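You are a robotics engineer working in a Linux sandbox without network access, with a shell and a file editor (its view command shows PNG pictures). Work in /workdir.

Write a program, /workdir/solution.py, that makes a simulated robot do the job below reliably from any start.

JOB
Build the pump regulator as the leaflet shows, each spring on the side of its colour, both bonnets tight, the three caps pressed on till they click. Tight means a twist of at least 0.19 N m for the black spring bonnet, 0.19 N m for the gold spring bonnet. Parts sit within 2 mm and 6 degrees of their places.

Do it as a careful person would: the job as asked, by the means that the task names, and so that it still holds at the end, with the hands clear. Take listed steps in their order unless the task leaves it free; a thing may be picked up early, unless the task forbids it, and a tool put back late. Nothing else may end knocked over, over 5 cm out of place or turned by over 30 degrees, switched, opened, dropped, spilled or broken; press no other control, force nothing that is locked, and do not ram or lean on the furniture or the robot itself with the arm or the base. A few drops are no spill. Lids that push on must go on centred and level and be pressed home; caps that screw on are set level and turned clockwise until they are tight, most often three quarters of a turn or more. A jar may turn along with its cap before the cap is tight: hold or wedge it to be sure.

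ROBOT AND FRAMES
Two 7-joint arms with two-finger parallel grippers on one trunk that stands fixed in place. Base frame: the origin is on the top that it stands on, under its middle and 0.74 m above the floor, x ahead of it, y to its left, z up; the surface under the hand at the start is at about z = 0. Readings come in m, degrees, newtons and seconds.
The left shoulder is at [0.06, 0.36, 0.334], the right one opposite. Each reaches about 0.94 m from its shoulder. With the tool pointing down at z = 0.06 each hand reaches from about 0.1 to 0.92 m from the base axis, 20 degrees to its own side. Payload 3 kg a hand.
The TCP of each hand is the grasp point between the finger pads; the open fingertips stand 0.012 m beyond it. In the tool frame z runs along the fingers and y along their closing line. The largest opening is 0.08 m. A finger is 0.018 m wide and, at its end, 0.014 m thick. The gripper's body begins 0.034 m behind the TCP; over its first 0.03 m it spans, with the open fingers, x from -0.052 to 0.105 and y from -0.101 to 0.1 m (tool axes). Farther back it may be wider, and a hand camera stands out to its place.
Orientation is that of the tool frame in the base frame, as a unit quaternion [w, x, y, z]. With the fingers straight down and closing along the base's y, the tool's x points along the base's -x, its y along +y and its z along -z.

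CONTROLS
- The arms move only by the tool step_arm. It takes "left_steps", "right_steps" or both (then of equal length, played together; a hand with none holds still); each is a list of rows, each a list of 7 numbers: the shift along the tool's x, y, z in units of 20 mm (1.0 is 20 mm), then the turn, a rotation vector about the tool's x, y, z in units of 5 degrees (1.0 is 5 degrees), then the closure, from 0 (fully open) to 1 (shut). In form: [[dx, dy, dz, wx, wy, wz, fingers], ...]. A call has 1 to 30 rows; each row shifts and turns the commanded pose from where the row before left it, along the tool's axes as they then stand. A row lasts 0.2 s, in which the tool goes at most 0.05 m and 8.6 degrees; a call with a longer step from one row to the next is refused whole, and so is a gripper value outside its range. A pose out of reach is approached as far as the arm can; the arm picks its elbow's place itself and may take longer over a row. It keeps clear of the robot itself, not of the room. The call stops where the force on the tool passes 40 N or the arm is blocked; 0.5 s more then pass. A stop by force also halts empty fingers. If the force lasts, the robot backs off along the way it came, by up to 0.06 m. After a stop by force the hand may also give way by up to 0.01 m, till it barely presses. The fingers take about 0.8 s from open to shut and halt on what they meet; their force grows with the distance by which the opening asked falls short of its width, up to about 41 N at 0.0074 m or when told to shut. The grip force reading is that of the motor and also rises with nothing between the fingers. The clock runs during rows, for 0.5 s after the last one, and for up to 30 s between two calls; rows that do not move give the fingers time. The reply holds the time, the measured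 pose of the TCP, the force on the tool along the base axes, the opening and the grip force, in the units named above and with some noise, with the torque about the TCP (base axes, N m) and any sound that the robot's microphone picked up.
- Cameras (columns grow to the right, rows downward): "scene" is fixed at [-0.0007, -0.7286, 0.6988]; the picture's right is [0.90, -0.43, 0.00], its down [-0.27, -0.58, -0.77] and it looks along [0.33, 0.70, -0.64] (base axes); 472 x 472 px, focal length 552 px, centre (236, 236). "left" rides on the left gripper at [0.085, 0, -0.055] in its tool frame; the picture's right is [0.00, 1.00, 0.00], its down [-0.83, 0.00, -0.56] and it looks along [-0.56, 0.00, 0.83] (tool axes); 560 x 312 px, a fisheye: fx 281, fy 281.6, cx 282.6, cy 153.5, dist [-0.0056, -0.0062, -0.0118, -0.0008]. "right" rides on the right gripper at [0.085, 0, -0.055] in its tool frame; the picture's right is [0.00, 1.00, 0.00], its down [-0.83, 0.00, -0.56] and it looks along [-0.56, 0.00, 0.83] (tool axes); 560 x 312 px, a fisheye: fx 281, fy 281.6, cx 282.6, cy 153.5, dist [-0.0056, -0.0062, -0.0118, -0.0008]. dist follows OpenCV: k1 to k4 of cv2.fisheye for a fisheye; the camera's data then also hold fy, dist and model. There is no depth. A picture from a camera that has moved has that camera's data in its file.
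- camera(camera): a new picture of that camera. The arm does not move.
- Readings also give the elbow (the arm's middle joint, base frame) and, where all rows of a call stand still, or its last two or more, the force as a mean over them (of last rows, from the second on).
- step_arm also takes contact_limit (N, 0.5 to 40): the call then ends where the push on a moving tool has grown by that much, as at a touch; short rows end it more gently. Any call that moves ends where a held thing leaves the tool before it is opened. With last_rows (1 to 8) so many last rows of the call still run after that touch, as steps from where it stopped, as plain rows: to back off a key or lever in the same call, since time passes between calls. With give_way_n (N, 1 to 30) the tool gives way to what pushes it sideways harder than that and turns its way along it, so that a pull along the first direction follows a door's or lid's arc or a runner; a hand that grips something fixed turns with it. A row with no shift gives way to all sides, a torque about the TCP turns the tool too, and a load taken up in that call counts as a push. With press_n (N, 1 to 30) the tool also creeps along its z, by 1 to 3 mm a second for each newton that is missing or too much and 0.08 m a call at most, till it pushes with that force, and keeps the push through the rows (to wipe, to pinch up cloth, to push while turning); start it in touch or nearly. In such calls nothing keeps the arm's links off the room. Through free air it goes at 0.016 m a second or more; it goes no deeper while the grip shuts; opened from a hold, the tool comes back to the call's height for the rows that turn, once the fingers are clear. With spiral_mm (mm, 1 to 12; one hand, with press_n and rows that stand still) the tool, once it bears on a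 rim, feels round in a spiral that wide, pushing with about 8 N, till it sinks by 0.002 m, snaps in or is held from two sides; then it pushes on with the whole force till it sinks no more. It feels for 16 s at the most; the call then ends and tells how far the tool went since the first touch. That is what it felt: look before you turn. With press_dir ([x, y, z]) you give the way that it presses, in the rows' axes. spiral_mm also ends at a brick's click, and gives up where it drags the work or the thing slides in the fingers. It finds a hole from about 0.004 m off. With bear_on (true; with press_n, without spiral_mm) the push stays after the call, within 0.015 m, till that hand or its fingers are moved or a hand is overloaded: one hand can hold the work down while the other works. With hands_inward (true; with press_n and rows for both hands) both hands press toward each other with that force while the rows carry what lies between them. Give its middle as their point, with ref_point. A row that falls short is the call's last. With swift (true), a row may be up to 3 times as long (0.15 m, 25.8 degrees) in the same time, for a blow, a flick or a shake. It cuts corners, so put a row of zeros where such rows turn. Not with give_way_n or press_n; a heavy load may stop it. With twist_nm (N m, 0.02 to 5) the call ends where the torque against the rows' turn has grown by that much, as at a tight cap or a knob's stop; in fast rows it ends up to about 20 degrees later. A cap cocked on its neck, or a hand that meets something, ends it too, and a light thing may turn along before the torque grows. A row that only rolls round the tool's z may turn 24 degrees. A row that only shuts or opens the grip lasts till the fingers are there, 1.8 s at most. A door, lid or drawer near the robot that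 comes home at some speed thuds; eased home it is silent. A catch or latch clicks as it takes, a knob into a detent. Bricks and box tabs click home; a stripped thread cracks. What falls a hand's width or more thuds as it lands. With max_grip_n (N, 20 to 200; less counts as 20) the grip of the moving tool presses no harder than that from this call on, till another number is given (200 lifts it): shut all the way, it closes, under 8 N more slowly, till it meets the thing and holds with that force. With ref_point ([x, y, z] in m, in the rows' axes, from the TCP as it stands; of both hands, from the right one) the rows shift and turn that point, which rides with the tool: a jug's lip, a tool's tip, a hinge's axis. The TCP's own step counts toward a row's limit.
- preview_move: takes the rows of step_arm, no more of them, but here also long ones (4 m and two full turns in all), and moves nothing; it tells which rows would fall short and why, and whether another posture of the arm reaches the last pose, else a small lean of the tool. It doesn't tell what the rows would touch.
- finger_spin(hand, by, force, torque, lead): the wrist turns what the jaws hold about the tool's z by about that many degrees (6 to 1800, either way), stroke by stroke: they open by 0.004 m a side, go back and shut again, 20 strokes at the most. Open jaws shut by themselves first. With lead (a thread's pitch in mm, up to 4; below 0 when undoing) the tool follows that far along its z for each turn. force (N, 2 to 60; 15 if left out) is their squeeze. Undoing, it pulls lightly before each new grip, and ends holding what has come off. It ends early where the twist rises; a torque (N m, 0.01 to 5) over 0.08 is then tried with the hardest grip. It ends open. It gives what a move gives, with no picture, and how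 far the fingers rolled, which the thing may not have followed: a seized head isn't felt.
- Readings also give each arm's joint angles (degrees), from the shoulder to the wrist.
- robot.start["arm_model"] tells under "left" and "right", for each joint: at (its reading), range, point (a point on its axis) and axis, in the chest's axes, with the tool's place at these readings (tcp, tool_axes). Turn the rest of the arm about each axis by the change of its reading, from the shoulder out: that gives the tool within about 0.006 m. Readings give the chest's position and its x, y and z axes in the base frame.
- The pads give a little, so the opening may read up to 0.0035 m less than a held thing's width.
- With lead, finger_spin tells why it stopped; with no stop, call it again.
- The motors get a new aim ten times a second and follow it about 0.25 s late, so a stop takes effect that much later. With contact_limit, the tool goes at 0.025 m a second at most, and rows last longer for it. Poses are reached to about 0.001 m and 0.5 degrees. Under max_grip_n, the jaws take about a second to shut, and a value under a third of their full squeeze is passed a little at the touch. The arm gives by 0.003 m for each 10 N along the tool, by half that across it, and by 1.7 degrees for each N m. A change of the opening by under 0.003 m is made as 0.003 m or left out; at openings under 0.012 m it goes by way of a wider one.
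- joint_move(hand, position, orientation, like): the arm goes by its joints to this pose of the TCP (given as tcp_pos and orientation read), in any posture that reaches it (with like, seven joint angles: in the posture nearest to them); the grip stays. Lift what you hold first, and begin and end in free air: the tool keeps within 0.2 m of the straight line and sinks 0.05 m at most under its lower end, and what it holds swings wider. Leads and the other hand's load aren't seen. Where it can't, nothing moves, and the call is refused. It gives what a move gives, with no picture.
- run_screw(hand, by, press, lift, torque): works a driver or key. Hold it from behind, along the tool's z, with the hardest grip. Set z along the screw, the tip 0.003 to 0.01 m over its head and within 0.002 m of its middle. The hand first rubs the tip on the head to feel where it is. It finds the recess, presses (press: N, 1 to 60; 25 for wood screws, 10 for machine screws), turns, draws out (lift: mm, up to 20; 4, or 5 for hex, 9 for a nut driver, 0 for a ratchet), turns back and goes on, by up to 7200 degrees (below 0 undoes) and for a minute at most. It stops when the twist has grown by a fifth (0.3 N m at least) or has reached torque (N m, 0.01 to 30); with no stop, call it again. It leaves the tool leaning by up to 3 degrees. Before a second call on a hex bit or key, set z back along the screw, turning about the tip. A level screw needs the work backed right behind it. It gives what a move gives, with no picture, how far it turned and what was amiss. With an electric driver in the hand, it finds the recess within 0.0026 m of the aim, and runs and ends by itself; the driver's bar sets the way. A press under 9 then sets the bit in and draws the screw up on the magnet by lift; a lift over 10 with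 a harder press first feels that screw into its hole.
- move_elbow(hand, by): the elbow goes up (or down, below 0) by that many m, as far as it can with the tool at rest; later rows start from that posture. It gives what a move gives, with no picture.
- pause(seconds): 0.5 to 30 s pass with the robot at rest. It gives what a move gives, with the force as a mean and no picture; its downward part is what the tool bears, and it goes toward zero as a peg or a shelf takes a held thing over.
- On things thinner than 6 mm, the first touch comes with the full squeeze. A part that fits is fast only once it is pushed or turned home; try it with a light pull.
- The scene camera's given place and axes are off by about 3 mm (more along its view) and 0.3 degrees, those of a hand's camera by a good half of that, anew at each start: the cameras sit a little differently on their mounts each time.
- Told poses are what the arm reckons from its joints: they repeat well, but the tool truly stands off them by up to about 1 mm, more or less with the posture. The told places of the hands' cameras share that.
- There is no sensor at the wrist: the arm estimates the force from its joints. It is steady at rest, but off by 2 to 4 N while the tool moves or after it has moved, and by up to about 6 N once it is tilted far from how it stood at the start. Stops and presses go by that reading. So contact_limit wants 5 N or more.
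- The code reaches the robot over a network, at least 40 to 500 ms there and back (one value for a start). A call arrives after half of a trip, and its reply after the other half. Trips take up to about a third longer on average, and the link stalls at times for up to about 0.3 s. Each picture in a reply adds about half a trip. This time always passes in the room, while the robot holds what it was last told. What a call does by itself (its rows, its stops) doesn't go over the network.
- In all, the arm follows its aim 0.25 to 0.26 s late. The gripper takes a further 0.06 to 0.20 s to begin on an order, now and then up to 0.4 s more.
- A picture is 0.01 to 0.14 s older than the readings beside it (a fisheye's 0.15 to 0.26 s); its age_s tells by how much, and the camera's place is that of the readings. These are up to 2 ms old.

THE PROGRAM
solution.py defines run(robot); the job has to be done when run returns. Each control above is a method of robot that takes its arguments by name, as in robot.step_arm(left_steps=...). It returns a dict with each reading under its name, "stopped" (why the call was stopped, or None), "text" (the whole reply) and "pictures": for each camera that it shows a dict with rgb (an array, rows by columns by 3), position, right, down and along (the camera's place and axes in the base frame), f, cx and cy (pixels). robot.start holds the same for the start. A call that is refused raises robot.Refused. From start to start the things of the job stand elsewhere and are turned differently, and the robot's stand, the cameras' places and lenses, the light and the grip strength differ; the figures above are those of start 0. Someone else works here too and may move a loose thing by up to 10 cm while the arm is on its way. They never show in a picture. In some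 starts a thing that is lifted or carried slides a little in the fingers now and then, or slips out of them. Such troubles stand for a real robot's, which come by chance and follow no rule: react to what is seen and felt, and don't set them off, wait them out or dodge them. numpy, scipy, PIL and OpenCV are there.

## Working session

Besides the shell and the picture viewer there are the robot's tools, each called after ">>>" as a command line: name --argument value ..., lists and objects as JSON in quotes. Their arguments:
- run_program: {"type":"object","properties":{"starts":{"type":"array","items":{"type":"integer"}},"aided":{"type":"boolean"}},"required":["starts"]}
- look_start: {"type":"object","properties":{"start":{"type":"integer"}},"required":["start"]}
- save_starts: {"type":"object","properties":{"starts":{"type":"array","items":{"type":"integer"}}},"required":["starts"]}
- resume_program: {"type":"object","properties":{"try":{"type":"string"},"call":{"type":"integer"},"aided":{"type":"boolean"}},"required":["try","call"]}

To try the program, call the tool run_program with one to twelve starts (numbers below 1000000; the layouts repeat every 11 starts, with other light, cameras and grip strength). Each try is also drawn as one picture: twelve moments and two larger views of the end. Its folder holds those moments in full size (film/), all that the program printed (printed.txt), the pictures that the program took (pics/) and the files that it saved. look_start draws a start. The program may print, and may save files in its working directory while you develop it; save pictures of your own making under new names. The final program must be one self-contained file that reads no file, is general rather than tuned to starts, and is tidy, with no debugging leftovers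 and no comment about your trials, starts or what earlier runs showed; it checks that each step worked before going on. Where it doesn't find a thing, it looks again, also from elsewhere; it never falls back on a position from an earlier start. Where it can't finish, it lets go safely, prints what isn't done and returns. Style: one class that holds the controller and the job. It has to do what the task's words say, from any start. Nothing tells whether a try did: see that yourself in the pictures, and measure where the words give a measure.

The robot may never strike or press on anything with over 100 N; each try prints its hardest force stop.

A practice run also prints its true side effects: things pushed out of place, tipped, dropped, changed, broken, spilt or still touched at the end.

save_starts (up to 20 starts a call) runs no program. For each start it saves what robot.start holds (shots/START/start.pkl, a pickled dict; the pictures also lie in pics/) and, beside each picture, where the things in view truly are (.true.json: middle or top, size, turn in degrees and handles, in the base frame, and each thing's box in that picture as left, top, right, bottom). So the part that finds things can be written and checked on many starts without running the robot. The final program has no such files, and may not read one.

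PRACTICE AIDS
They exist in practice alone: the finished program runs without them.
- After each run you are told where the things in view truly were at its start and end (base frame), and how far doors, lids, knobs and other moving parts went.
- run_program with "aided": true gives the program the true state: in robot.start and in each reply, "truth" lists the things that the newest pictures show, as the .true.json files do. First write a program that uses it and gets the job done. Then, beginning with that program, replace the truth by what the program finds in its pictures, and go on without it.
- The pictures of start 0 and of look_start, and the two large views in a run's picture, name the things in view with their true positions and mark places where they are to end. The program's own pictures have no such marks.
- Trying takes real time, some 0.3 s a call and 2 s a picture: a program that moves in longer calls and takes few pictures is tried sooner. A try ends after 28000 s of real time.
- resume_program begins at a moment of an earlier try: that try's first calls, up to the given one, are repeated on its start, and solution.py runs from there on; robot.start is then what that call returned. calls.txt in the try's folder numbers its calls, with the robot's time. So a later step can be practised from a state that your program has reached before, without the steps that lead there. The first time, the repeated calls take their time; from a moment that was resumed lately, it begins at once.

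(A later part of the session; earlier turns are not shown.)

```bash
cd /workdir; cat src/40_job.py
```

```text
    # ---------------------------------------------------------------- keeping track of the parts

    def loose(self):
        return [thing for thing in self.things if 'step' not in thing]

    def steps_left(self):
        return [step for step in STEPS if all(thing.get('step') != step for thing in self.things)]

    def missing(self):
        """The kinds of the parts whose place is not known."""
        kinds = [step.kind for step in STEPS]
        for thing in self.things + [self.held] * bool(self.held):
            kinds.remove(thing['kind'])
        return kinds

    def others(self, thing):
        return [other for other in self.things if other is not thing]

    def doubt(self, thing):
        """Forgets where a part is, and has it looked for there."""
        self.things = self.others(thing)
        self.doubts.append(self.middle(thing))

    def fitted(self, step):
        """A step's part in its final place."""
        top = 78 if 'spool' in step.kind else 68
        return dict(kind=step.kind, foot=self.port(step.side) + step.rest * MM * UP, axis=UP,
                    sunk=max(0, top - step.rest), step=step)

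    def started(self, step):
        """A cap or bonnet that stands in its port and has yet to be made fast."""
        thing = self.fitted(step)
        del thing['step']
        return dict(thing, foot=thing['foot'] + STANDOFF[step.fitting] * MM * UP)

    def clear_arms(self):
        for hand in sorted(SIDE, key=lambda hand: -abs(self.pose(hand)[0][1])):
            places = self.pose(hand)[0] * [1, 1, 0], np.array(READY[:3]) * [1, SIDE[hand], 0]
            self.play(hand, self.rows(hand, [(place + READY[2] * UP, self.frame(0.0)) for place in places], 0.045))
            self.swing(hand, *PARKED)

    def views_from(self, hand, stations):
        """Takes a picture at each station (x, y, z, yaw) that the hand gets to."""
        self.use(hand)
        self.closure[hand] = 0.0
        views = []
        for *place, yaw in stations:
            if self.reachable(hand, self.route(hand, np.array(place), self.frame(yaw))):
                self.travel(hand, np.array(place), self.frame(yaw))
                views.append(self.look(hand))
        return views

    def survey(self, shift=0.0):
        """Looks over the whole bench with both hands, and finds the fixtures and all loose parts anew."""
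        views = {hand: self.views_from(hand, [(x - shift, side * (y + shift), z, side * (yaw - 400 * shift))
                                              for x, y, z, yaw in SURVEY]) for hand, side in SIDE.items()}
        if not self.body:
            self.find_body(sum(views.values(), []))
        if not self.body:
            return
        for hand in reversed(SIDE):
            if 'body' not in self.cameras[hand] and not self.things:
                close = self.views_from(hand, [(*self.port(side)[:2], z, SIDE[hand] * yaw)
                                               for side, z, yaw in CLOSE_UPS])
                self.calibrate(hand, views[hand][2::3] + close)
                views[hand] += close
        views = sum(views.values(), [])
        self.things = [thing for thing in self.things if 'step' in thing]
        self.find_fixtures(views)
        self.find_bench(views)
        self.things += self.detect(views, self.missing())
        tell(self, *self.things)

    def look_round(self, spot):
        """Looks at a spot from three sides, and finds anew the parts that are in doubt there."""
        log('look round', spot)
        views, low = [], max(0.14, self.at_points(self.swollen(self.relief(), 0.03), spot) + 0.02)
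        for middle in (0, 120, 240):
            options = [(abs(turn) / 15 - tilt / 10 + 60 * rise, spot * [1, 1, 0] + (low + rise) * UP
                        - short * self.heading(middle + turn), (middle + turn, tilt, 0), 0.08)
                       for turn in (0, 20, -20, 40, -40) for tilt in (0, -15) for rise in (0, 0.03, 0.07)
                       for short in (0.03, 0.08)]
            found = self.choose(options, self.relief(), self.either_hand(), 0.0)
            if found:
                hand, point, axes, _ = found
                self.closure[hand] = 0.0
                self.travel(hand, point, axes)
                views.append(self.look(hand))
        if views:
            self.review(views)
            self.look_in_port(views, spot)
            self.things += self.detect(views, self.missing(), [(c - 0.2, c + 0.2) for c in spot[:2]])
            tell(self, *self.loose())

    def look_in_port(self, views, spot):
        """Takes note of the next part if it stands in its port; caps and bonnets then still have to be made fast."""
        step = self.steps_left()[0]
        thing = self.started(step) if step.fitting in STANDOFF else self.fitted(step)
        near = np.linalg.norm((spot - thing['foot'])[:2]) < 0.05
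        if near and step.kind in self.missing() and self.shows(thing, views):
            self.things.append(thing)

    def review(self, views):
        """Checks the loose parts and the carriers against fresh views, and doubts those that are gone."""
        for thing in self.loose():
            away = min(np.linalg.norm(self.seen_from(view, self.middle(thing))) for view in views)
            if away < 0.4 and not thing.get('sunk'):
                seen = self.relocate(thing, views)
                log('      review', thing['kind'], round(away, 2), 'fit', round(seen['fit'], 2), 'seen', round(seen['seen'], 2), np.round((seen['foot'] - thing['foot']) * 1000, 1)) if seen['fit'] < 0.7 and seen['seen'] > 0.4 else None
                if seen['seen'] > 0.4 and seen['fit'] < (0.35 if away < 0.25 else -0.2):
                    self.doubt(thing)
        for carrier in self.carriers:
            top = [self.block(carrier, (-70, 70), (-15, 15), (18,))]
            shown = np.concatenate([view['shares']['bench'][self.cover(view, top) & view['clear']] for view in views])
            if len(shown) > 500 and shown.mean() > 0.3 * 255:
                log('      carrier gone', carrier, shown.mean())
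                self.stale = True

    def relocate(self, thing, views):
        images = self.colour_evidence(views, PARTS[thing['kind']].colour, self.others(thing))
        return self.match(thing, views, images, 0.006)

    def search(self, step):
        """The loose parts for a step; looks again, first near by and then all over, where something is amiss."""
        for attempt in range(4):
            if attempt:
                self.doubts, self.stale = [], False
                self.survey(0.02 * attempt)
            while self.doubts and not self.stale:
                spot = self.doubts.pop()
                if self.missing():
                    self.look_round(spot)
            if step not in self.steps_left():
                raise self.Upset('the part is in its place already')
            found = [thing for thing in self.loose() if thing['kind'] == step.kind]
            if found and not self.stale:
                return found
        raise self.Failed(f'the {step.kind} is not to be found')

    # ---------------------------------------------------------------- taking and setting down

    def reach(self, hand, point, axes, hover):
        """Travels to some way over a pose, and arrives with the elbow up."""
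        above = point + hover * self.way_out(point, axes)
        arrived = self.travel(hand, above, axes)
        if arrived and self.elbow_aside(hand) > 60:
            self.retire(hand)
            arrived = self.travel(hand, above, axes)
        if not arrived:
            self.blocked.append((hand, point, self.angles(axes), 8))
            self.retire(hand)
            raise self.Upset('the hand did not get there')
        if self.elbow_aside(hand) > 25:
            self.note(self.robot.move_elbow(hand=hand, by=0.1))
            log('   elbow', self.now[hand + '_joint angles'], self.now['t'])

    def close_in(self, hand, point, axes, height, step, limit):
        """Feels its way to some height over a pose; tells whether it met anything; backs out if the arm falls short."""
        way = self.way_out(point, axes)
        self.move(hand, point + height * way, axes, step, contact_limit=limit)
        log('   arrived', height, np.round((self.pose(hand)[0] - point - height * way) * 1000, 1))
        if not self.now['stopped'] and np.linalg.norm(self.pose(hand)[0] - point - height * way) > 0.004:
            self.blocked.append((hand, point, self.angles(axes), 12))
            self.move(hand, point + 0.06 * way, axes, 0.01)
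            raise self.Upset('the arm falls short')
        return bool(self.now['stopped'])

    def confirm(self, thing, views):
        """Trims the place of a part by close views; raises Upset if it is not as it was known."""
        newest = views[-1]
        if self.hidden(thing, newest['at'], newest['tool']):
            newest['clear'] &= ~self.cover(newest, self.fixed_pieces() + self.own_pieces(), 2)
            log('   hidden', [round(self.in_view(view, thing), 2) for view in views])
        self.review([newest])
        if self.doubts or self.stale:
            raise self.Upset('something has been moved')
        if max(self.in_view(view, thing) for view in views) < 0.4:
            return
        seen = thing if thing.get('sunk') else self.relocate(thing, views)
        seen = self.refine(self.refine(seen if seen.get('seen', 1) > 0.5 else thing, views), views, 0.001)
        log('   confirm', thing['kind'], 'fit', round(seen.get('fit', 9), 2), 'seen', round(seen.get('seen', 9), 2), 'edges', round(seen['edges'], 2), np.round((self.middle(seen) - self.middle(thing)) * 1000, 1))
        tell(self, seen)
        if seen['edges'] > 0.33 and seen.get('fit', 1) > 0.6:
            seen = self.right_way_up(seen, views)
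            thing.update(foot=seen['foot'], axis=seen['axis'])
        elif not self.count_like(thing, self.doubted):
            self.doubted.append(thing)
            self.doubt(thing)
            raise self.Upset('the part is not as it seemed')

    def in_view(self, view, thing):
        """How much of a part a view can show."""
        shown = view['clear'][self.cover(view, self.hulls(thing))]
        return shown.sum() / (len(shown) + 1)

    def view_from_above(self, hand, opening):
        """A view of what lies under the fingers, from a little farther ahead if the hand has room there."""
        at, tool = self.pose(hand)
        ahead = at - 0.04 * tool[:, 0] * [1, 1, 0]
        room = self.swollen(np.maximum(self.relief(), self.own), 0.006)
        if -tool[2, 2] < 0.97 or self.depth_in(room, ahead + self.hand_points(opening) @ tool.T) > 0:
            return self.look(hand)
        self.move(hand, ahead, tool)
        view = self.look(hand)
        self.move(hand, at, tool)
        return view

    def pick(self, thing, grasp):
        """Takes a loose part by a chosen grasp and lifts it."""
        hand, point, axes, opening = grasp
        self.closure[hand] = 1 - opening / 0.08
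        way, views = self.way_out(point, axes), []
        self.reach(hand, point, axes, 0.06)
        for height in (0.028, 0.0):
            views.append(self.look(hand) if views else self.view_from_above(hand, opening))
            middle, axis = self.middle(thing), thing['axis']
            self.confirm(thing, views)
            turn = self.wrap(self.bearing(thing['axis']) - self.bearing(axis)) * (self.stance(thing) == 'lying')
            if np.linalg.norm(self.middle(thing) - middle) > 0.003 or abs(turn) > 4 or thing['axis'] @ axis < 0:
                raise self.Upset('the part lies a little otherwise')
            spin = Rotation.from_euler('z', turn, degrees=True).as_matrix()
            point, axes = self.middle(thing) + spin @ (point - middle), spin @ axes
            if self.close_in(hand, point, axes, height, 0.01 if height else 0.005, 8):
                state(self, hand, 'TOUCH')
                self.blocked.append((hand, point, self.angles(axes), 25))
                self.back_off(hand, thing, point + 0.06 * way)
            if height:
                self.settle(hand, point + height * way, axes)
        self.set_jaws(hand, 0.0)
        state(self, hand, 'shut')
        if not self.as_wide_as(hand, thing):
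            self.set_jaws(hand, opening)
            self.back_off(hand, thing, point + 0.06 * way)
        self.take_in(hand, thing)
        self.lift(hand, point + 0.06 * way)

    def as_wide_as(self, hand, thing):
        """Tells whether the shut fingers stand as far apart as they should on a part."""
        part, tool = PARTS[thing['kind']], self.pose(hand)[1]
        least, most = 2 * min(ring[2] for ring in part.rings), np.ptp(np.vstack(self.hulls(thing)) @ tool[:, 1]) / MM
        if self.stance(thing) == 'upright' and tool[2, 2] < -0.87:
            least = most = part.width
        return least - 3.7 < self.opening(hand) / MM < most + 1.2

    def back_off(self, hand, thing, place):
        """Gives up a grasp and has the part looked for again."""
        self.lift(hand, place)
        self.misjudged.append(thing)
        self.doubt(thing)
        raise self.Upset('the grasp missed')

    def take_in(self, hand, thing):
        """Notes how a part that still rests in its place sits between the shut fingers."""
        at, tool = self.pose(hand)
        middle, axis = (self.middle(thing) - at) @ tool, thing['axis'] @ tool
        if abs(axis[1]) < 0.7 and abs(tool[2, 1]) < 0.05:
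            middle, axis = middle * [1, 0, 1], self.unit(axis * [1, 0, 1])
        self.things = self.others(thing)
        self.held = dict(kind=thing['kind'], foot=middle - axis * self.length(thing['kind']) / 2, axis=axis,
                         width=self.opening(hand))

    def carried(self, at, tool):
        """The held part in the base frame, with the tool at a pose."""
        return dict(kind=self.held['kind'], foot=at + tool @ self.held['foot'], axis=tool @ self.held['axis'])

    def released(self, at, tool):
        """The held part as it comes to rest on the bench when it is let go at a pose."""
        thing = self.carried(at, tool)
        slope = min([90, -90, *PARTS[thing['kind']].lies], key=lambda slope: abs(slope - self.slope(thing['axis'][2])))
        spot = thing['foot'] if slope == 90 else self.middle(thing)
        return self.posed(thing['kind'], spot * [1, 1, 0], slope, self.bearing(thing['axis']))

    def sits_fast(self, hand, view):
        """Notes by how much the held part has slid down in the fingers; tells whether they still hold it as before."""
        at, tool = self.pose(hand)
        thing = self.carried(at, tool)
        drop, _, found = self.fit([view], [(self.hulls(thing, 48), PARTS[thing['kind']].colour)], at,
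                                  self.shifts(0.008, UP) + self.shifts(0.0006, tool[:, 1]))
        log('   sits', thing['kind'], round(found, 2), np.round(drop * 1000, 1), 'w', self.opening(hand), self.held['width'])
        tell(self, thing)
        if drop[2] < -0.0015 and found > 0.4:
            self.held['foot'] = self.held['foot'] + drop[2] * tool[2]
        return abs(self.opening(hand) - self.held['width']) < 0.002 and found > 0.2

    def set_down(self, hand):
        """Puts the held part where it is easy to take again, upright if the hand allows it."""
        heights = self.relief()
        maps = [self.swollen(heights, margin) for margin in MARGINS]
        found = self.choose(self.resting_options(hand), heights, {hand: 0}, 0.035,
                            lambda *pose: self.handy(self.released(*pose), maps))
        found = found or self.choose(self.resting_options(hand), heights, {hand: 0}, 0.035)
        if not found:
            raise self.Failed(f'there is no room to set the {self.held["kind"]} down')
        _, point, axes, opening = found
        self.reach(hand, point, axes, 0.035)
        self.close_in(hand, point, axes, 0.01, 0.005, 6)
        for _ in range(3):
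            before = self.pose(hand)[0][2]
            self.close_in(hand, point, axes, -0.006, 0.0015, 5)
            if not point[2] + 0.003 < self.pose(hand)[0][2] < before - 0.002:
                break
        state(self, hand, 'set down %.1f' % ((self.pose(hand)[0] - point)[2] * 1000))
        self.let_go(hand, opening, self.released(*self.pose(hand)), 0.06)

    def let_go(self, hand, opening, thing, rise):
        self.held = None
        self.things.append(thing)
        self.set_jaws(hand, opening)
        self.lift(hand, self.work_free(hand) + rise * UP)

    def work_free(self, hand):
        """Begins to raise the opened hand, and rocks it where a pad clings to the part; returns where it stood."""
        at, tool = self.pose(hand)
        for rock in (8, -8, 12, -12, 16, -16, 20, -20):
            if 'force' not in str(self.move(hand, at + 0.008 * UP, tool, 0.004, contact_limit=10)):
                break
            state(self, hand, 'CLINGS')
            for turn in (Rotation.from_euler('y', rock, degrees=True).as_matrix(), np.eye(3)):
                self.play(hand, self.rows(hand, [(at, tool @ turn)], 0.004, 2.0), contact_limit=15)
        return at

    def grasp_for(self, step):
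        """The part for a step that is easiest to take, and the grasp; or else a neighbour that is in the way."""
        def ways(thing):
            handover = 9 * (self.stance(thing) == 'upright')
            hands = {hand: cost + handover * (hand not in able) for hand, cost in self.either_hand().items()}
            return self.grasp_options(thing), self.relief(thing), hands

        def ease(thing):
            return next(self.rank(*ways(thing)), (np.inf,))[0]

        def apart(thing):
            return np.linalg.norm(self.middle(thing) - self.middle(things[0]))

        things, able = self.search(step), self.hands_for(step)
        neighbours = [thing for thing in sorted(self.loose(), key=apart)[1:4] if apart(thing) < 0.13]
        for thing in (sorted(things, key=ease) if len(things) > 1 else things) + neighbours:
            grasp = self.choose(*ways(thing))
            if grasp:
                return thing, grasp
        self.misjudged.append(things[0])
        self.doubt(things[0])
        raise self.Upset('the part is out of reach')

    def fetch(self, step):
        """Gets a step's part into a hand that can fit it, top up and along the fingers; returns that hand."""
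        thing, grasp = self.grasp_for(step)
        self.pick(thing, grasp)
        hand, lean = grasp[0], 90 - self.slope(-self.held['axis'][2])
        straight = lean < (3 if step.fitting == 'screwed' else 11.5)
        stands_out = self.held['foot'][2] > (PARTS[step.kind].grip - 3) * MM
        if not (thing['kind'] == step.kind and straight and stands_out and hand in self.hands_for(step)):
            raise self.Upset('the part has to be set down first')
        return hand

    # ---------------------------------------------------------------- fitting the parts

    def shows(self, thing, views, hidden=()):
        """Tells whether views show a part's colour and outline where it is meant to stand."""
        colour, pieces = PARTS[thing['kind']].colour, self.hulls(thing, 48)
        if not pieces:
            mouth = [self.circle(thing['foot'] * [1, 1, 0] + 0.068 * UP, UP, 0.0065)]
            log('   jet', [self.share(view, colour, mouth) for view in views])
            return max(self.share(view, colour, mouth) for view in views) > 0.15
        if 'spool' in thing['kind']:
            return self.bore_light(thing['foot'] * [1, 1, 0] + 0.078 * UP, views) > 0.55
        _, _, found = self.fit(views, [(pieces, colour)], thing['foot'],
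                               self.shifts(0.002, UP) + self.shifts(0.001, (1, 0, 0), (0, 1, 0)), hidden)
        log('   shows', thing['kind'], round(found, 2), [round(self.share(view, colour, pieces, hidden), 2) for view in views])
        return found > 0.36 and max(self.share(view, colour, pieces, hidden) for view in views) > 0.45

    def bore_light(self, mouth, views):
        """How bright a bore's mouth is beside its boss: dark when it is empty, bright with a spool in it."""
        rings, ratios = np.stack([self.circle(mouth, UP, radius * MM) for radius in (4.5, 10.3)]), []
        for view in views:
            pixels = self.project(view, rings)
            if self.sample(view['clear'].astype(np.uint8), pixels).mean() > 0.7:
                bore, boss = np.median(self.sample(view['rgb'], pixels).max(2), 1)
                ratios.append(bore / (boss + 1))
        log('   bore', np.round(ratios, 2))
        return np.median(ratios or [0.0])

    def share(self, view, colour, pieces, hidden=()):
        """How much of what a view shows of some pieces has a colour."""
        shown = view['shares'][colour][self.cover(view, pieces) & view['clear'] & ~self.cover(view, hidden, 2)]
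        return shown.sum() / 255 / (len(shown) + 1)

    def present(self, hand, step):
        """Holds the part upright over its port; returns the tool's pose at which the foot meets the rim."""
        tilt, rim = TILTS[self.slopes_held().argmax()], self.port(step.side) + step.rim * MM * UP
        options = [(abs(yaw) / 5, rim + 0.003 * UP - self.frame(yaw, tilt) @ self.held['foot'], (yaw, tilt, 0),
                    self.opening(hand) + 0.012) for yaw in range(-180, 180, 20)]
        found = self.choose(options, self.relief(), {hand: 0}, 0.02)
        if not found:
            self.unfit.append((hand, step))
            raise self.Upset('this hand cannot bring the part to its port')
        _, point, axes, _ = found
        self.reach(hand, point, axes, 0.025)
        view = self.look(hand)
        if not self.sits_fast(hand, view):
            raise self.Upset('the part has slid in the fingers')
        stack = [thing for thing in self.things if 'step' in thing and thing['step'].side == step.side]
        if stack and stack[-1]['step'].fitting == 'laid':
            if not self.shows(stack[-1], [view], self.hulls(self.carried(*self.pose(hand)))):
                self.doubt(stack[-1])
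                raise self.Upset('the part below has been knocked off')
        return rim - axes @ self.held['foot'], axes

    def lower(self, hand, step, entry, axes):
        """Lowers the held part past its rim, feeling for the opening; tells whether it has gone in."""
        firm = step.fitting in ('sunk', 'snapped') or step.kind == 'spring seat'
        inside = entry[2] - (step.rim - step.inside) * MM
        for x, y in WIDE_AIMS if firm else FINE_AIMS:
            place = entry + axes @ [x, y, 0] * MM * [1, 1, 0]
            self.move(hand, place + 0.004 * UP, axes, 0.005)
            self.settle(hand, place + 0.004 * UP, axes)
            self.move(hand, place - (step.rim - step.low) * MM * UP, axes, 0.002, contact_limit=5)
            state(self, hand, 'peck %s sunk %.1f of %.1f' % ((x, y), (entry[2] - self.pose(hand)[0][2]) * 1000, step.rim - step.inside))
            if firm and self.pose(hand)[0][2] > inside:
                push = 4 if 'spool' in step.kind else 6
                self.play(hand, self.still(hand, 2), press_n=push, spiral_mm=3, press_dir=(-axes[2]).tolist())
                state(self, hand, 'spiral sunk %.1f' % ((entry[2] - self.pose(hand)[0][2]) * 1000))
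                log('   ', [l for l in self.now['text'].split('\n') if not l.startswith(('left', 'right', 'chest', 't:', 'truth'))][:4])
            if self.pose(hand)[0][2] < inside and (step.fitting != 'snapped' or self.press_home(hand)):
                return True
            self.move(hand, self.pose(hand)[0] * [1, 1, 0] + (entry[2] + 0.004) * UP, axes, 0.005)
        return False

    def press_home(self, hand):
        """Presses straight down, harder and harder, till a click is heard."""
        for push in (16, 23, 30):
            if not self.clicked:
                self.play(hand, self.still(hand, 8), press_n=push, press_dir=(-self.pose(hand)[1][2]).tolist())
                state(self, hand, 'press %d' % push)
        return self.clicked

    def stands_twist(self, hand):
        """Tells whether the bonnet between the fingers stands against being turned on."""
        self.set_jaws(hand, 0.0)
        stop = self.play(hand, [[0, 0, 0, 0, 0, 0.2, 1.0]] * 15, twist_nm=TWIST)
        state(self, hand, 'twist')
        return 'torque' in str(stop)

    def screw_down(self, hand, step):
        """Runs the bonnet between the fingers down; tells whether it got tight."""
        self.held = None
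        for _ in range(5):
            self.note(self.robot.finger_spin(hand=hand, by=720, force=30, torque=TWIST, lead=PITCH))
            self.turned += self.now['fingers rolled']
            state(self, hand, 'spin %s' % self.now.get('fingers rolled'))
            stop, astray = self.now['stopped'], np.linalg.norm((self.pose(hand)[0] - self.port(step.side))[:2])
            if astray > 0.005 or stop and 'twist' not in stop:
                return False
            if stop and self.turned > LEAST_TURN and self.stands_twist(hand):
                return True
        if self.turned < 90:
            self.turned = 0.0
        return False

    def grip_again(self, step):
        """Brings a hand back round a bonnet that has been started on its thread; returns that hand."""
        thing, part = self.search(step)[0], PARTS[step.kind]
        point = self.port(step.side) + (step.rest + 3 + part.grip) * MM * UP
        options = [(abs(yaw) / 5, point, (yaw, 0, 0), (part.width + 16) * MM) for yaw in range(-180, 180, 20)]
        self.retire(self.active)
        found = self.choose(options, self.relief(thing), dict.fromkeys(self.hands_for(step), 0), 0.045)
        if not found:
            raise self.Failed(f'the {step.kind} is out of reach')
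        hand, _, axes, opening = found
        self.closure[hand] = 1 - opening / 0.08
        self.reach(hand, point, axes, 0.045)
        for height in (0.035, 0.0):
            if self.close_in(hand, point, axes, height, 0.005, 8):
                self.lift(hand, point + 0.045 * UP)
                raise self.Upset('the fingers do not get round the bonnet')
            self.settle(hand, point + height * UP, axes)
        self.things = self.others(thing)
        return hand

    def insert(self, hand, step):
        """Brings the held part into its port."""
        entry, axes = self.present(hand, step)
        self.clicked = False
        if not self.lower(hand, step, entry, axes):
            raise self.Upset('the part did not go in')

    def finish(self, hand, step):
        """Tightens a part if it is a bonnet, lets go of it and checks that it is in place."""
        thing, opening = self.fitted(step), (PARTS[step.kind].width + 13) * MM
        if step.fitting == 'screwed' and not self.screw_down(hand, step):
            self.let_go(hand, opening, self.started(step), 0.035)
            raise self.Upset('the bonnet is not tight yet')
        self.turned = 0.0
        self.let_go(hand, opening, thing, 0.035)
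        if step.fitting not in STANDOFF:
            if not self.hulls(thing):
                yaw = self.angles(self.pose(hand)[1])[0]
                self.move(hand, self.port(step.side) + 0.125 * UP + 0.06 * self.heading(yaw), self.frame(yaw))
            if not self.shows(thing, [self.look(hand)]):
                self.doubt(thing)
                raise self.Upset('the part is not in its place')

    def work(self):
        """Takes the steps in their order, and begins a step again when it is upset."""
        tries, reason = dict.fromkeys(STEPS, 0), None
        while self.steps_left():
            step = self.steps_left()[0]
            log('=====', step.kind, step.side, self.now['t']) if not tries[step] else None
            tries[step] += 1
            if tries[step] > 24:
                raise self.Failed(f'the {step.kind} could not be fitted: {reason}')
            try:
                if self.held:
                    self.set_down(self.active)
                if self.turned:
                    hand = self.grip_again(step)
                else:
                    hand = self.fetch(step)
                    self.insert(hand, step)
                self.finish(hand, step)
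            except self.Upset as upset:
                reason = str(upset)
                log('UPSET', upset) if 'set down first' not in reason else None

    def inspect(self):
        """Looks at the finished regulator, and names the caps and bonnets that do not show in their places."""
        views = self.views_from(self.active, [(*self.port(0)[:2], 0.2, 0)])
        for step in STEPS:
            if views and step.fitting in STANDOFF and not self.shows(self.fitted(step), views):
                print(f'The {step.kind} was fitted, but does not show in its place.')

    def run(self):
        """Does the job; where it cannot, it says what is left and lets go safely."""
        try:
            self.clear_arms()
            self.survey()
            self.work()
            self.inspect()
        except (self.Failed, self.robot.Refused) as reason:
            print(f'Not done ({reason}): ' + ', '.join(step.kind for step in self.steps_left()))
        self.withdraw()
        log('END', self.now['t'])

    def withdraw(self):
        """Sets down what is still held and takes the hand clear."""
        for _ in range(3):
            try:
                if self.held:
                    self.set_down(self.active)
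                if self.active:
                    self.retire(self.active, PARKED)
                return
            except (self.Failed, self.Upset, self.robot.Refused) as reason:
                print(f'The hand is not clear yet: {reason}')


def run(robot):
    Assembler(robot).run()
```

```bash
cd /workdir; cat src/00_head.py; cat src/99_dev.py; cat final.py
```

```text
"""Builds the pump regulator with a two-armed robot."""
from collections import namedtuple
from itertools import product

import cv2
import numpy as np
from scipy.spatial.transform import Rotation

MM = 0.001
UP = np.array([0.0, 0.0, 1.0])
ORIGIN = dict(centre=np.zeros(3), yaw=0.0)
SIDE = {'left': 1, 'right': -1}

# A part is a turned shape; its rings are (from, to, radius) along the axis, in mm from the foot. 'grip' is the height
# of the grasp point over the foot, 'width' what the jaws then hold, 'lies' the slopes in degrees at which it can lie.
Part = namedtuple('Part', 'colour rings grip width lies')
PARTS = {
    'damping jet': Part('brass', [(0, 18, 6.5)], 21, 13, [0]),
    'jet cap': Part('yellow', [(0, 8, 6.5), (8, 11, 12), (11, 23, 9)], 24.5, 18, [39, -15]),
    'pressure spool': Part('grey', [(0, 43, 6), (43, 53, 4)], 46, 12, [0]),
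    'flow spool': Part('grey', [(0, 43, 7.5), (43, 53, 4)], 46, 15, [0]),
    'spring seat': Part('brass', [(0, 9, 10.5), (9, 15, 6.3)], 14, 21, [0, -42]),
    'red regulator spring': Part('red', [(0, 36, 10)], 30, 20, [0]),
    'green regulator spring': Part('green', [(0, 36, 10)], 30, 20, [0]),
    'spring guide': Part('grey', [(0, 12, 6.3), (12, 21, 10.5)], 25, 21, [21]),
    'black spring bonnet': Part('grey', [(0, 47, 16.5), (47, 73, 17.5), (73, 84, 6)], 64, 35, [1]),
    'gold spring bonnet': Part('brass', [(0, 47, 18.5), (47, 73, 19.5), (73, 84, 8)], 64, 39, [1]),
    'red tamper cap': Part('red', [(0, 18, 10.5)], 17, 21, [0]),
    'green tamper cap': Part('green', [(0, 18, 12.5)], 17, 25, [0]),
}

# The leaflet's steps: the part, its port (1 red, 0 middle, -1 green), how it is fitted, and four heights of its foot
# in mm: where it meets what it goes into, where it is surely in, how low the hand may bring it, and where it ends.
Step = namedtuple('Step', 'kind side fitting rim inside low rest')
STEPS = [Step('damping jet', 0, 'sunk', 68, 63.5, 60, 39),
         Step('jet cap', 0, 'snapped', 68, 65, 56, 59),
         Step('pressure spool', 1, 'sunk', 78, 51, 47, 35),
         Step('flow spool', -1, 'sunk', 78, 51, 47, 35),
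         Step('spring seat', 1, 'laid', 88, 82.5, 75, 78),
         Step('spring seat', -1, 'laid', 88, 82.5, 75, 78),
         Step('red regulator spring', 1, 'laid', 93, 90.2, 84, 87),
         Step('green regulator spring', -1, 'laid', 93, 90.2, 84, 87),
         Step('spring guide', 1, 'laid', 123, 116.5, 108, 111),
         Step('spring guide', -1, 'laid', 123, 116.5, 108, 111),
         Step('black spring bonnet', 1, 'screwed', 132, 81, 70, 67),
         Step('gold spring bonnet', -1, 'screwed', 132, 81, 70, 67),
         Step('red tamper cap', 1, 'snapped', 151, 144.5, 136, 139),
         Step('green tamper cap', -1, 'snapped', 151, 144.5, 136, 139)]
# How far, in mm, the parts that have to be made fast stand over their places before that.
STANDOFF = {'snapped': 2, 'screwed': 6}
# Where, in mm along the tool's x and y, a part is tried in its opening: with a feeling spiral, or by touch alone.
WIDE_AIMS = [(0, 0), (2, 0), (-2, 0)]
FINE_AIMS = [(0, 0), (-1.3, 0), (1.3, 0), (0, 0), (0, 1.2), (0, -1.2), (-2.6, 0), (2.6, 0),
             (-1.5, 1.2), (-1.5, -1.2), (1.5, 1.2), (1.5, -1.2)]
# The twist, in N m, to which the bonnets are run down; their pitch in mm; the least turn, in degrees, that seats one.
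TWIST, PITCH, LEAST_TURN = 0.3, 1.5, 900

# Stations of the left hand (x, y, z, yaw); the right one mirrors them. It looks at the bench from those of SURVEY.
READY, PARKED = (0.44, 0.44, 0.36, 0), (0.15, 0.83, 0.38, 45)
SURVEY = [(0.39, 0.42, 0.27, 0), (0.33, 0.24, 0.21, 70), (0.36, 0.12, 0.27, 0), (0.27, 0.13, 0.21, -90),
          (0.27, 0.13, 0.21, -160), (0.34, 0.12, 0.27, -175), (0.4, 0.42, 0.27, -175), (0.38, 0.4, 0.21, -90)]
# Where each hand looks at the body from: the port, the height and the yaw.
CLOSE_UPS = [(0, 0.135, -175), (0, 0.135, -90), (1, 0.15, 0), (-1, 0.15, 0)]

# The hand as prisms, in mm in the tool frame: half the width along y, and the outline in x and z.
HAND = [(103, [(-21, -34), (21, -34), (32, -95), (32, -112), (-32, -112), (-32, -95)]),
        (19, [(-28, -43), (-53, -43), (-53, -83), (-28, -83)]),
        (8, [(28, -86), (76, -65), (80, -74), (30, -97)]),
        (18, [(95, -48), (110, -70), (90, -84), (75, -62)]),
        (46, [(-46, -112), (46, -112), (46, -200), (-46, -200)])]
# The tilts of the tool, in degrees, that are weighed for taking a part, and for one that is held.
GRASP_TILTS = (0, 10, -10, 18, -18, 26, -26, 33, -33, 39, -41, -50, -56, -62)
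TILTS = np.arange(-80, 80.1, 0.25)
# How the tool may lean toward the foot of a lying part, and roll about that part, in degrees.
SIDE_LEANS, SIDE_ROLLS = (50, 45, 39, 33, 27, 20, 10, 0, -10, -20, -32), (0, 8, -8, 15, -15, 22, -22)
# The place of a hand's camera in the tool frame.
EYE = np.array([0.085, 0.0, -0.055])

# The part of the bench that is searched, in x and y.
BENCH = ((-0.04, 0.66), (-0.55, 0.64))
# The height map of the bench: its corner, its cell and its size in cells.
MAP_CORNER, MAP_CELL, MAP_SHAPE = np.array([-0.25, -0.95]), 0.002, (600, 950)
# The margins, in m, by which the room round the hand is rated.
MARGINS = (0.002, 0.004, 0.007, 0.011, 0.016)

# Colours as (red - green, green - blue) over brightness, in a picture balanced on the bench's own colour.
COLOURS = {'grey': (-0.075, -0.245), 'brass': (0.17, 0.34), 'yellow': (0.01, 0.72), 'red': (1.1, -0.13),
           'green': (-0.87, 0.43), 'blue': (-0.32, -0.93)}
# From how strong a tint on a pixel counts as showing a colour; blue is told from grey by its strength.
FAINTEST = {'grey': 0.078, 'brass': 0.19, 'yellow': 0.22, 'red': 0.22, 'green': 0.22}
# Fisheye pictures are redrawn as those of a pinhole camera with this size and focal length.
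VIEW_SIZE, VIEW_FOCUS = np.array([800, 400]), 300.0


np.set_printoptions(precision=4, suppress=True, linewidth=200)
OWN = {}
LOG = open('log.txt', 'w')
COUNT = [0]
def log(*a):
    print(*a, file=LOG, flush=True)

def keep(self, hand, reply):
    import pickle, sys
    COUNT[0] += 1
    f = sys._getframe(2)
    tag = f.f_code.co_name
    state = {k: getattr(self, k, None) for k in ('things', 'carriers', 'body', 'leaflet', 'held', 'stack')}
    state['things'] = [dict(t, step=tuple(t['step'])) if 'step' in t else t for t in state['things']]
    state['cameras'] = {h: {k: v for k, v in c.items() if k != 'lens'} for h, c in self.cameras.items()}
    pickle.dump(dict(pic=reply['pictures'][hand], truth=reply.get('truth'), now={k: v for k, v in self.now.items() if k not in ('pictures', 'truth', 'text')}, hand=hand, tag=tag, state=state), open('s%03d_%s.pkl' % (COUNT[0], tag), 'wb'))
    log('  [pic %d %s t=%s]' % (COUNT[0], tag, self.now['t']))
    self.truth = reply.get('truth')
    for t in self.truth or []: TRUTH.setdefault(t['name'], []).append((COUNT[0], t))

TRUTH = {}
def tell(self, *things):
    for thing in things:
        c = TRUTH.get(thing['kind'], [])[-6:]
        m = self.middle(thing)
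        if c:
            n, t = min(c, key=lambda e: np.linalg.norm(m - e[1]['centre']) + 1e-3 * (COUNT[0] - e[0]))
            log('         truth', thing['kind'], self.stance(thing), m, 'err', np.round((m - t['centre']) * 1000, 1), 'tilt', t['tilt'], 'age', COUNT[0] - n)
        else:
            log('         known', thing['kind'], self.stance(thing), m)

def state(self, hand, tag):
    log('  ', tag, self.pose(hand)[0], 'F', self.force(hand), 'T', self.now[hand + '_torque'], 'w', self.opening(hand), self.now[hand + '_grasp_force'], self.now['stopped'], 't', self.now['t'])
"""Builds the final solution.py: the sources without the development log lines."""
import glob, re, sys
text = ''.join(open(f).read() for f in sorted(glob.glob('/workdir/src/[0-8]*.py')))
lines = [l for l in text.split('\n') if not re.match(r'\s*(log|tell|state|keep)\(', l)]
open(sys.argv[1] if len(sys.argv) > 1 else '/workdir/solution.py', 'w').write('\n'.join(lines))
```

```bash
cd /workdir; sed -n 1,340p src/10_core.py
```

```text
class Assembler:
    """The controller of both arms and the job."""

    class Failed(Exception):
        """A step could not be done."""

    class Upset(Exception):
        """Something is not as it was thought to be, so the step begins again."""

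    def __init__(self, robot):
        self.robot = robot
        self.now = robot.start
        self.closure = {hand: 0.0 for hand in SIDE}
        self.chain = {hand: self.read_chain(hand) for hand in SIDE}
        self.own = self.height_map(self.own_pieces())
        self.own_maps = [self.swollen(self.own, 2 * margin) for margin in MARGINS]
        self.cameras = {hand: dict(offset=np.zeros(3), turn=np.eye(3)) for hand in SIDE}
        self.bench = None
        self.things = []
        self.carriers = []
        self.body = None
        self.leaflet = None
        self.held = None
        self.active = None
        self.doubts = []
        self.doubted = []
        self.misjudged = []
        self.blocked = []
        self.unfit = []
        self.stale = False
        self.clicked = False
        self.turned = 0.0

    # ---------------------------------------------------------------- geometry

    @staticmethod
    def unit(v):
        return v / np.linalg.norm(v, axis=-1, keepdims=True)

    @staticmethod
    def heading(angle):
        return np.array([np.cos(np.radians(angle)), np.sin(np.radians(angle)), 0.0])

    @staticmethod
    def bearing(v):
        return np.degrees(np.arctan2(v[..., 1], v[..., 0]))

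    @staticmethod
    def slope(rise):
        """The angle over the level of a direction, given by its upward part."""
        return np.degrees(np.arcsin(np.clip(rise, -1, 1)))

    @staticmethod
    def wrap(angle, middle=0.0):
        return (angle - middle + 180) % 360 - 180 + middle

    @staticmethod
    def frame(yaw, tilt=0.0, roll=0.0):
        """Tool axes: leaning by tilt toward the heading yaw, and rolled about that heading."""
        angles = np.stack(np.broadcast_arrays(yaw, roll, 180.0 - np.asarray(tilt)), -1)
        return Rotation.from_euler('ZXY', angles, degrees=True).as_matrix()

    def angles(self, axes):
        yaw, roll, pitch = Rotation.from_matrix(axes).as_euler('ZXY', degrees=True).T
        return yaw, self.wrap(180 - pitch), roll

    def across(self, axis):
        """Two directions at right angles to an axis."""
        u = self.unit(np.cross(axis, UP if abs(axis[2]) < 0.7 else [1.0, 0.0, 0.0]))
        return u, np.cross(axis, u)

    def circle(self, centre, axis, radius, count=24):
        u, v = self.across(axis)
        turn = np.arange(count)[:, None] * 2 * np.pi / count
        return centre + radius * (np.cos(turn) * u + np.sin(turn) * v)

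    def hulls(self, thing, count=24):
        """The two rims of each cylinder that a part is made of, without what is sunk in a hole."""
        foot, axis, sunk = thing['foot'], thing['axis'], thing.get('sunk', 0)
        rim = self.circle(np.zeros(3), axis, MM, count)
        return [np.vstack([foot + axis * z * MM + radius * rim for z in (max(low, sunk), high)])
                for low, high, radius in PARTS[thing['kind']].rings if high > sunk]

    @staticmethod
    def length(kind):
        return PARTS[kind].rings[-1][1] * MM

    @staticmethod
    def balance(kind):
        """The height of a part's centre of mass over its foot."""
        low, high, radius = np.transpose(PARTS[kind].rings)
        return np.average((low + high) / 2, weights=(high - low) * radius ** 2) * MM

    def safe_slant(self, kind):
        """By how many degrees a part may lean when it is let go, and still come to stand."""
        return min(17.5, 0.7 * np.degrees(np.arctan(PARTS[kind].rings[0][2] * MM / self.balance(kind))))

    def middle(self, thing):
        return thing['foot'] + thing['axis'] * self.length(thing['kind']) / 2

    def block(self, place, x, y, z):
        """The corners of a box, given by its spans in mm about a place (centre and yaw)."""
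        ahead, left = self.heading(place['yaw']), self.heading(place['yaw'] + 90)
        return np.array([place['centre'] + (a * ahead + b * left + c * UP) * MM for a in x for b in y for c in z])

    def port(self, side):
        """The foot of the body's red (1), middle (0) or green (-1) bore."""
        return self.body['centre'] + self.heading(self.body['yaw'] + 90) * side * 48 * MM

    # ---------------------------------------------------------------- kinematics

    def read_chain(self, hand):
        model, chest = self.robot.start['arm_model'][hand], np.array(self.robot.start['chest position'])
        return dict(zero=np.radians(model['at']), limits=np.radians(np.add(model['range'], [4, -4])),
                    points=np.array(model['point']) + chest, axes=self.unit(np.array(model['axis'])),
                    tcp=np.array(model['tcp']) + chest,
                    tool=Rotation.from_matrix(np.array(model['tool_axes']).T).as_matrix())

    def shoulder(self, hand):
        return self.chain[hand]['points'][0] * [1, 1, 0]

    def forward(self, hand, joints):
        """For rows of joint angles: the tool's pose and a point and the direction of each joint's axis."""
        chain = self.chain[hand]
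        turn, shift = np.tile(np.eye(3), (len(joints), 1, 1)), np.zeros((len(joints), 3))
        points, axes = [], []
        for j in range(7):
            points.append(turn @ chain['points'][j] + shift)
            axes.append(turn @ chain['axes'][j])
            step = np.outer(joints[:, j] - chain['zero'][j], chain['axes'][j])
            turn = turn @ Rotation.from_rotvec(step).as_matrix()
            shift = points[-1] - turn @ chain['points'][j]
        return turn @ chain['tcp'] + shift, turn @ chain['tool'], np.stack(points, 1), np.stack(axes, 1)

    def inverse(self, hand, places, frames):
        """Elbow-up joint angles for tool poses, and by how many degrees they keep off their limits."""
        limits, side = self.chain[hand]['limits'], SIDE[hand]
        azimuth = self.bearing(places - self.shoulder(hand))
        roll = self.wrap(side * (self.bearing(frames[:, :, 1]) - 90 - azimuth), -45)
        joints = np.tile([0.0, 10, 0, 135, 0, 35, 0], (len(places), 1))
        joints[:, 0], joints[:, 6] = -side * azimuth, roll
        joints = np.radians(joints)
        for _ in range(40):
            tcp, tool, points, axes = self.forward(hand, joints)
            twist = Rotation.from_matrix(frames @ tool.transpose(0, 2, 1)).as_rotvec()
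            error = np.hstack([places - tcp, 0.3 * twist])
            slopes = np.concatenate([np.cross(axes, tcp[:, None] - points), 0.3 * axes], 2)
            gram = slopes.transpose(0, 2, 1) @ slopes + 2e-4 * np.eye(6)
            step = (slopes @ np.linalg.solve(gram, error[..., None]))[..., 0]
            step *= np.minimum(1, 0.3 / (np.abs(step).max(1, keepdims=True) + 1e-9))
            joints = np.clip(joints + step, limits[:, 0] + 0.02, limits[:, 1] - 0.02)
        slack = np.degrees(np.minimum(joints - limits[:, 0], limits[:, 1] - joints).min(1))
        return joints, np.where(np.linalg.norm(error, axis=1) < 0.002, slack, -1.0)

    # ---------------------------------------------------------------- room to move

    @staticmethod
    def cells(points):
        index = np.round((points[..., :2] - MAP_CORNER) / MAP_CELL).astype(np.int32)
        return np.clip(index, 0, np.array(MAP_SHAPE) - 1)

    def at_points(self, heights, points):
        index = self.cells(points)
        return heights[index[..., 0], index[..., 1]]

    def column(self, centre, radius, top):
        return np.vstack([self.circle(centre + z * UP, UP, radius) for z in (0, top)])

    def posts(self):
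        return np.array([np.zeros(3), *(self.shoulder(hand) for hand in SIDE)])

    def own_pieces(self):
        """Convex pieces of the robot's post and of the feet of its arms."""
        pieces = [self.block(ORIGIN, (-120, 73), (-26, 26), (89, 108)), self.column(np.zeros(3), 0.05, 0.05),
                  self.column(np.zeros(3), 0.04, 0.09), self.column(np.array([-0.012, 0, 0]), 0.027, 0.45)]
        for hand in SIDE:
            foot = self.shoulder(hand)
            pieces += [self.block(dict(centre=foot, yaw=0.0), (-160, 0), (-97, 97), (0, 90)),
                       self.column(foot, 0.076, 0.14), self.column(foot, 0.06, 0.3)]
        return pieces

    def fixed_pieces(self):
        """Convex pieces of the carriers and of the regulator's body."""
        pieces = [self.block(carrier, (-75, 75), (-20, 20), (0, 18)) for carrier in self.carriers]
        if self.body:
            pieces += [self.column(bolt, 0.007, 0.018) for bolt in self.block(self.body, (-35, 35), (-101, 101), (0,))]
            pieces += [self.block(self.body, (-45, 45), (-111, 111), (0, 10)),
                       self.block(self.body, (-28, 28), (-78, 78), (0, 68)),
                       self.column(self.port(1), 0.013, 0.078), self.column(self.port(-1), 0.013, 0.078)]
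        return pieces

    def height_map(self, pieces):
        heights = np.zeros(MAP_SHAPE, np.float32)
        for piece in sorted(pieces, key=lambda corners: corners[:, 2].max()):
            outline = cv2.convexHull(np.ascontiguousarray(self.cells(piece)[:, ::-1]))
            cv2.fillConvexPoly(heights, outline, float(piece[:, 2].max()))
        return heights

    def relief(self, skip=None):
        """The height map of all that is known to stand on the bench, but for one part."""
        pieces = self.fixed_pieces()
        for thing in self.things:
            if thing is not skip:
                pieces += self.hulls(thing)
        if self.leaflet:
            pieces += [self.block(self.leaflet, (x, 200), (-213, 213), (0, min(270, (x + 6) * 1.45)))
                       for x in range(-2, 196, 4)]
        return self.height_map(pieces)

    @staticmethod
    def swollen(heights, margin):
        """A height map with all things grown by a margin; the bare bench stays as it is."""
        size = 2 * int(round(margin / MAP_CELL)) + 1
        wide = cv2.dilate(heights, cv2.getStructuringElement(cv2.MORPH_ELLIPSE, (size, size)))
        return np.where(wide > 0, wide + margin, 0)

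    @staticmethod
    def hand_points(opening):
        """Points on the hand's faces, in the tool frame."""
        half = opening / MM / 2
        prisms = [(-width, width, outline, 11) for width, outline in HAND]
        for sign in (1, -1):
            prisms += [(sign * half, sign * (half + 14), [(-9, 12), (9, 12), (9, -9), (-9, -9)], 7),
                       (sign * (half + 12), sign * (half + 27), [(-10, -20), (10, -20), (10, -34), (-10, -34)], 10)]
        points = []
        for left, right, outline, pitch in prisms:
            corners = np.array(outline, float)
            rim = np.vstack([np.linspace(a, b, int(np.linalg.norm(b - a) / pitch) + 1, endpoint=False)
                             for a, b in zip(corners, np.roll(corners, -1, 0))])
            points += [np.insert(rim, 1, y, 1) for y in np.linspace(left, right, int(abs(right - left) / pitch) + 2)]
            points += [np.insert((rim[::2] + corners.mean(0)) / 2, 1, y, 1) for y in (left, right)]
        return np.vstack(points) * MM

    def load_points(self, hand):
        """Points on a hand and on what it holds, in the tool frame."""
        points = self.hand_points(max(self.opening(hand), 0.08 * (1 - self.closure[hand])))
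        return np.vstack([points, *(self.hulls(self.held) if self.held else [])])

    def arm_centres(self, hand, joints):
        """Points along the middle of the wrist and forearm, for rows of joint angles."""
        tcp, tool, points, axes = self.forward(hand, joints)
        elbow, wrist, pin = points[:, 3], points[:, 5], axes[:, 5]
        centres = [tcp - 0.207 * tool[:, :, 2], wrist + 0.06 * pin, wrist - 0.06 * pin]
        return np.stack(centres + [wrist + share * (elbow - wrist) for share in (0.25, 0.5, 0.75)], 1)

    def arm_points(self, hand, joints):
        """Points on the underside of the wrist and forearm, for rows of joint angles."""
        ball = np.vstack([self.circle(-UP * np.sin(dip), UP, np.cos(dip), 14) for dip in (0, 0.5, 0.9, 1.3)])
        return (self.arm_centres(hand, joints)[:, :, None] + 0.062 * ball).reshape(len(joints), -1, 3)

    def strain(self, hand, joints):
        """What it costs that the arm crowds the robot's posts or the other shoulder, or stretches its wrist."""
        links = self.arm_points(hand, joints)
        crowding = (self.at_points(self.own, links) > links[..., 2]).mean(1)
        other = self.block(dict(centre=self.shoulder(hand) * [1, -1, 0], yaw=0.0), (-60, 0, 60), (0,), (270, 334))
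        gap = np.linalg.norm(self.arm_centres(hand, joints)[:, :, None] - other, axis=-1).min((1, 2))
        return 30 * crowding + 100 * np.maximum(0.19 - gap, 0) + np.clip(16 - np.degrees(joints[:, 5]), 0, 30) / 6

    def depth_in(self, heights, points):
        """By how much each set of points has to rise to be clear of a height map."""
        return (self.at_points(heights, points) - points[..., 2]).max(-1)

    def clearance(self, maps, points):
        """The widest of the margins that each set of points keeps."""
        return np.max([np.where(self.depth_in(heights, points) < 0, margin, 0)
                       for margin, heights in zip(MARGINS, maps)], 0)

    def hidden(self, thing, places, frames):
        """For poses of the tool, whether the robot or a fixture hides some of a part from the hand's camera."""
        start = self.middle(thing) * [1, 1, 0] + (thing['foot'][2] + thing.get('sunk', 0) * MM) * UP
        sights = np.linspace(start, places + frames @ EYE, 20, axis=-2)[..., 2:, :]
        return self.depth_in(np.maximum(self.height_map(self.fixed_pieces()), self.own), sights) > 0

    def way_out(self, places, frames):
        """The way out of a grasp: straight up, but aslant where the tool leans far over to get close to the robot."""
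        close = np.linalg.norm((places[..., None, :] - self.posts())[..., :2], axis=-1).min(-1, keepdims=True) < 0.135
        return UP - (close & (frames[..., 2:, 0] > 0.5)) * frames[..., 2] * [1.2, 1.2, 0]

    # ---------------------------------------------------------------- motion

    def pose(self, hand):
        w, x, y, z = self.now[hand + '_orientation']
        return np.array(self.now[hand + '_tcp_pos']), Rotation.from_quat([x, y, z, w]).as_matrix()

    def opening(self, hand):
        return self.now[hand + '_grip_width']

    def force(self, hand):
        return np.array(self.now[hand + '_contact_force'])

    def rows(self, hand, poses, step, turn=8.0):
        """Rows that lead from the present pose through the given ones."""
        place, axes = self.pose(hand)
        rows = []
        for goal, goal_axes in poses:
            spin = Rotation.from_matrix(axes.T @ goal_axes).as_rotvec()
            count = max(1, int(np.ceil(max(np.linalg.norm(goal - place) / step,
                                           np.degrees(np.linalg.norm(spin)) / turn))))
            for k in range(count):
                tool = axes @ Rotation.from_rotvec(spin * k / count).as_matrix()
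                shift = tool.T @ (goal - place) / count / 0.02
                rows.append([*shift.tolist(), *(np.degrees(spin) / count / 5).tolist(), self.closure[hand]])
            place, axes = goal, goal_axes
        return rows

    def still(self, hand, count=1):
        return [[0.0] * 6 + [self.closure[hand]]] * count

    def note(self, reply):
        """Takes in the readings of a call; raises Upset if the held part has left the fingers."""
        self.now = reply
        log('   heard', reply['heard']) if reply.get('heard') else None
        self.clicked |= any(sound in str(reply.get('heard')) for sound in ('snap', 'click'))
        if self.held and self.opening(self.active) < 0.003:
            log('LOST', self.held['kind'], self.pose(self.active)[0], reply['stopped'])
            self.held = None
            self.doubts.append(self.pose(self.active)[0])
            raise self.Upset('the part has slipped out')

    def play(self, hand, rows, **options):
        """Runs rows; returns why they ended early, or None."""
        for first in range(0, len(rows), 30):
            self.note(self.robot.step_arm(**{hand + '_steps': rows[first:first + 30]}, **options))
            reason = self.now['stopped'] or next((key for key in self.now if 'out of reach' in key), None)
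            if reason:
                return reason
        return None

    def move(self, hand, place, axes=None, step=0.02, **options):
        axes = self.pose(hand)[1] if axes is None else axes
        return self.play(hand, self.rows(hand, [(place, axes)], step), **options)

    def settle(self, hand, place, axes, within=0.6 * MM):
        """Takes out what the arm lags behind a pose in free air."""
        for _ in range(2):
            at, tool = self.pose(hand)
            askew = np.degrees(Rotation.from_matrix(tool.T @ axes).magnitude())
            if np.linalg.norm(at - place) < within and askew < 0.6:
```

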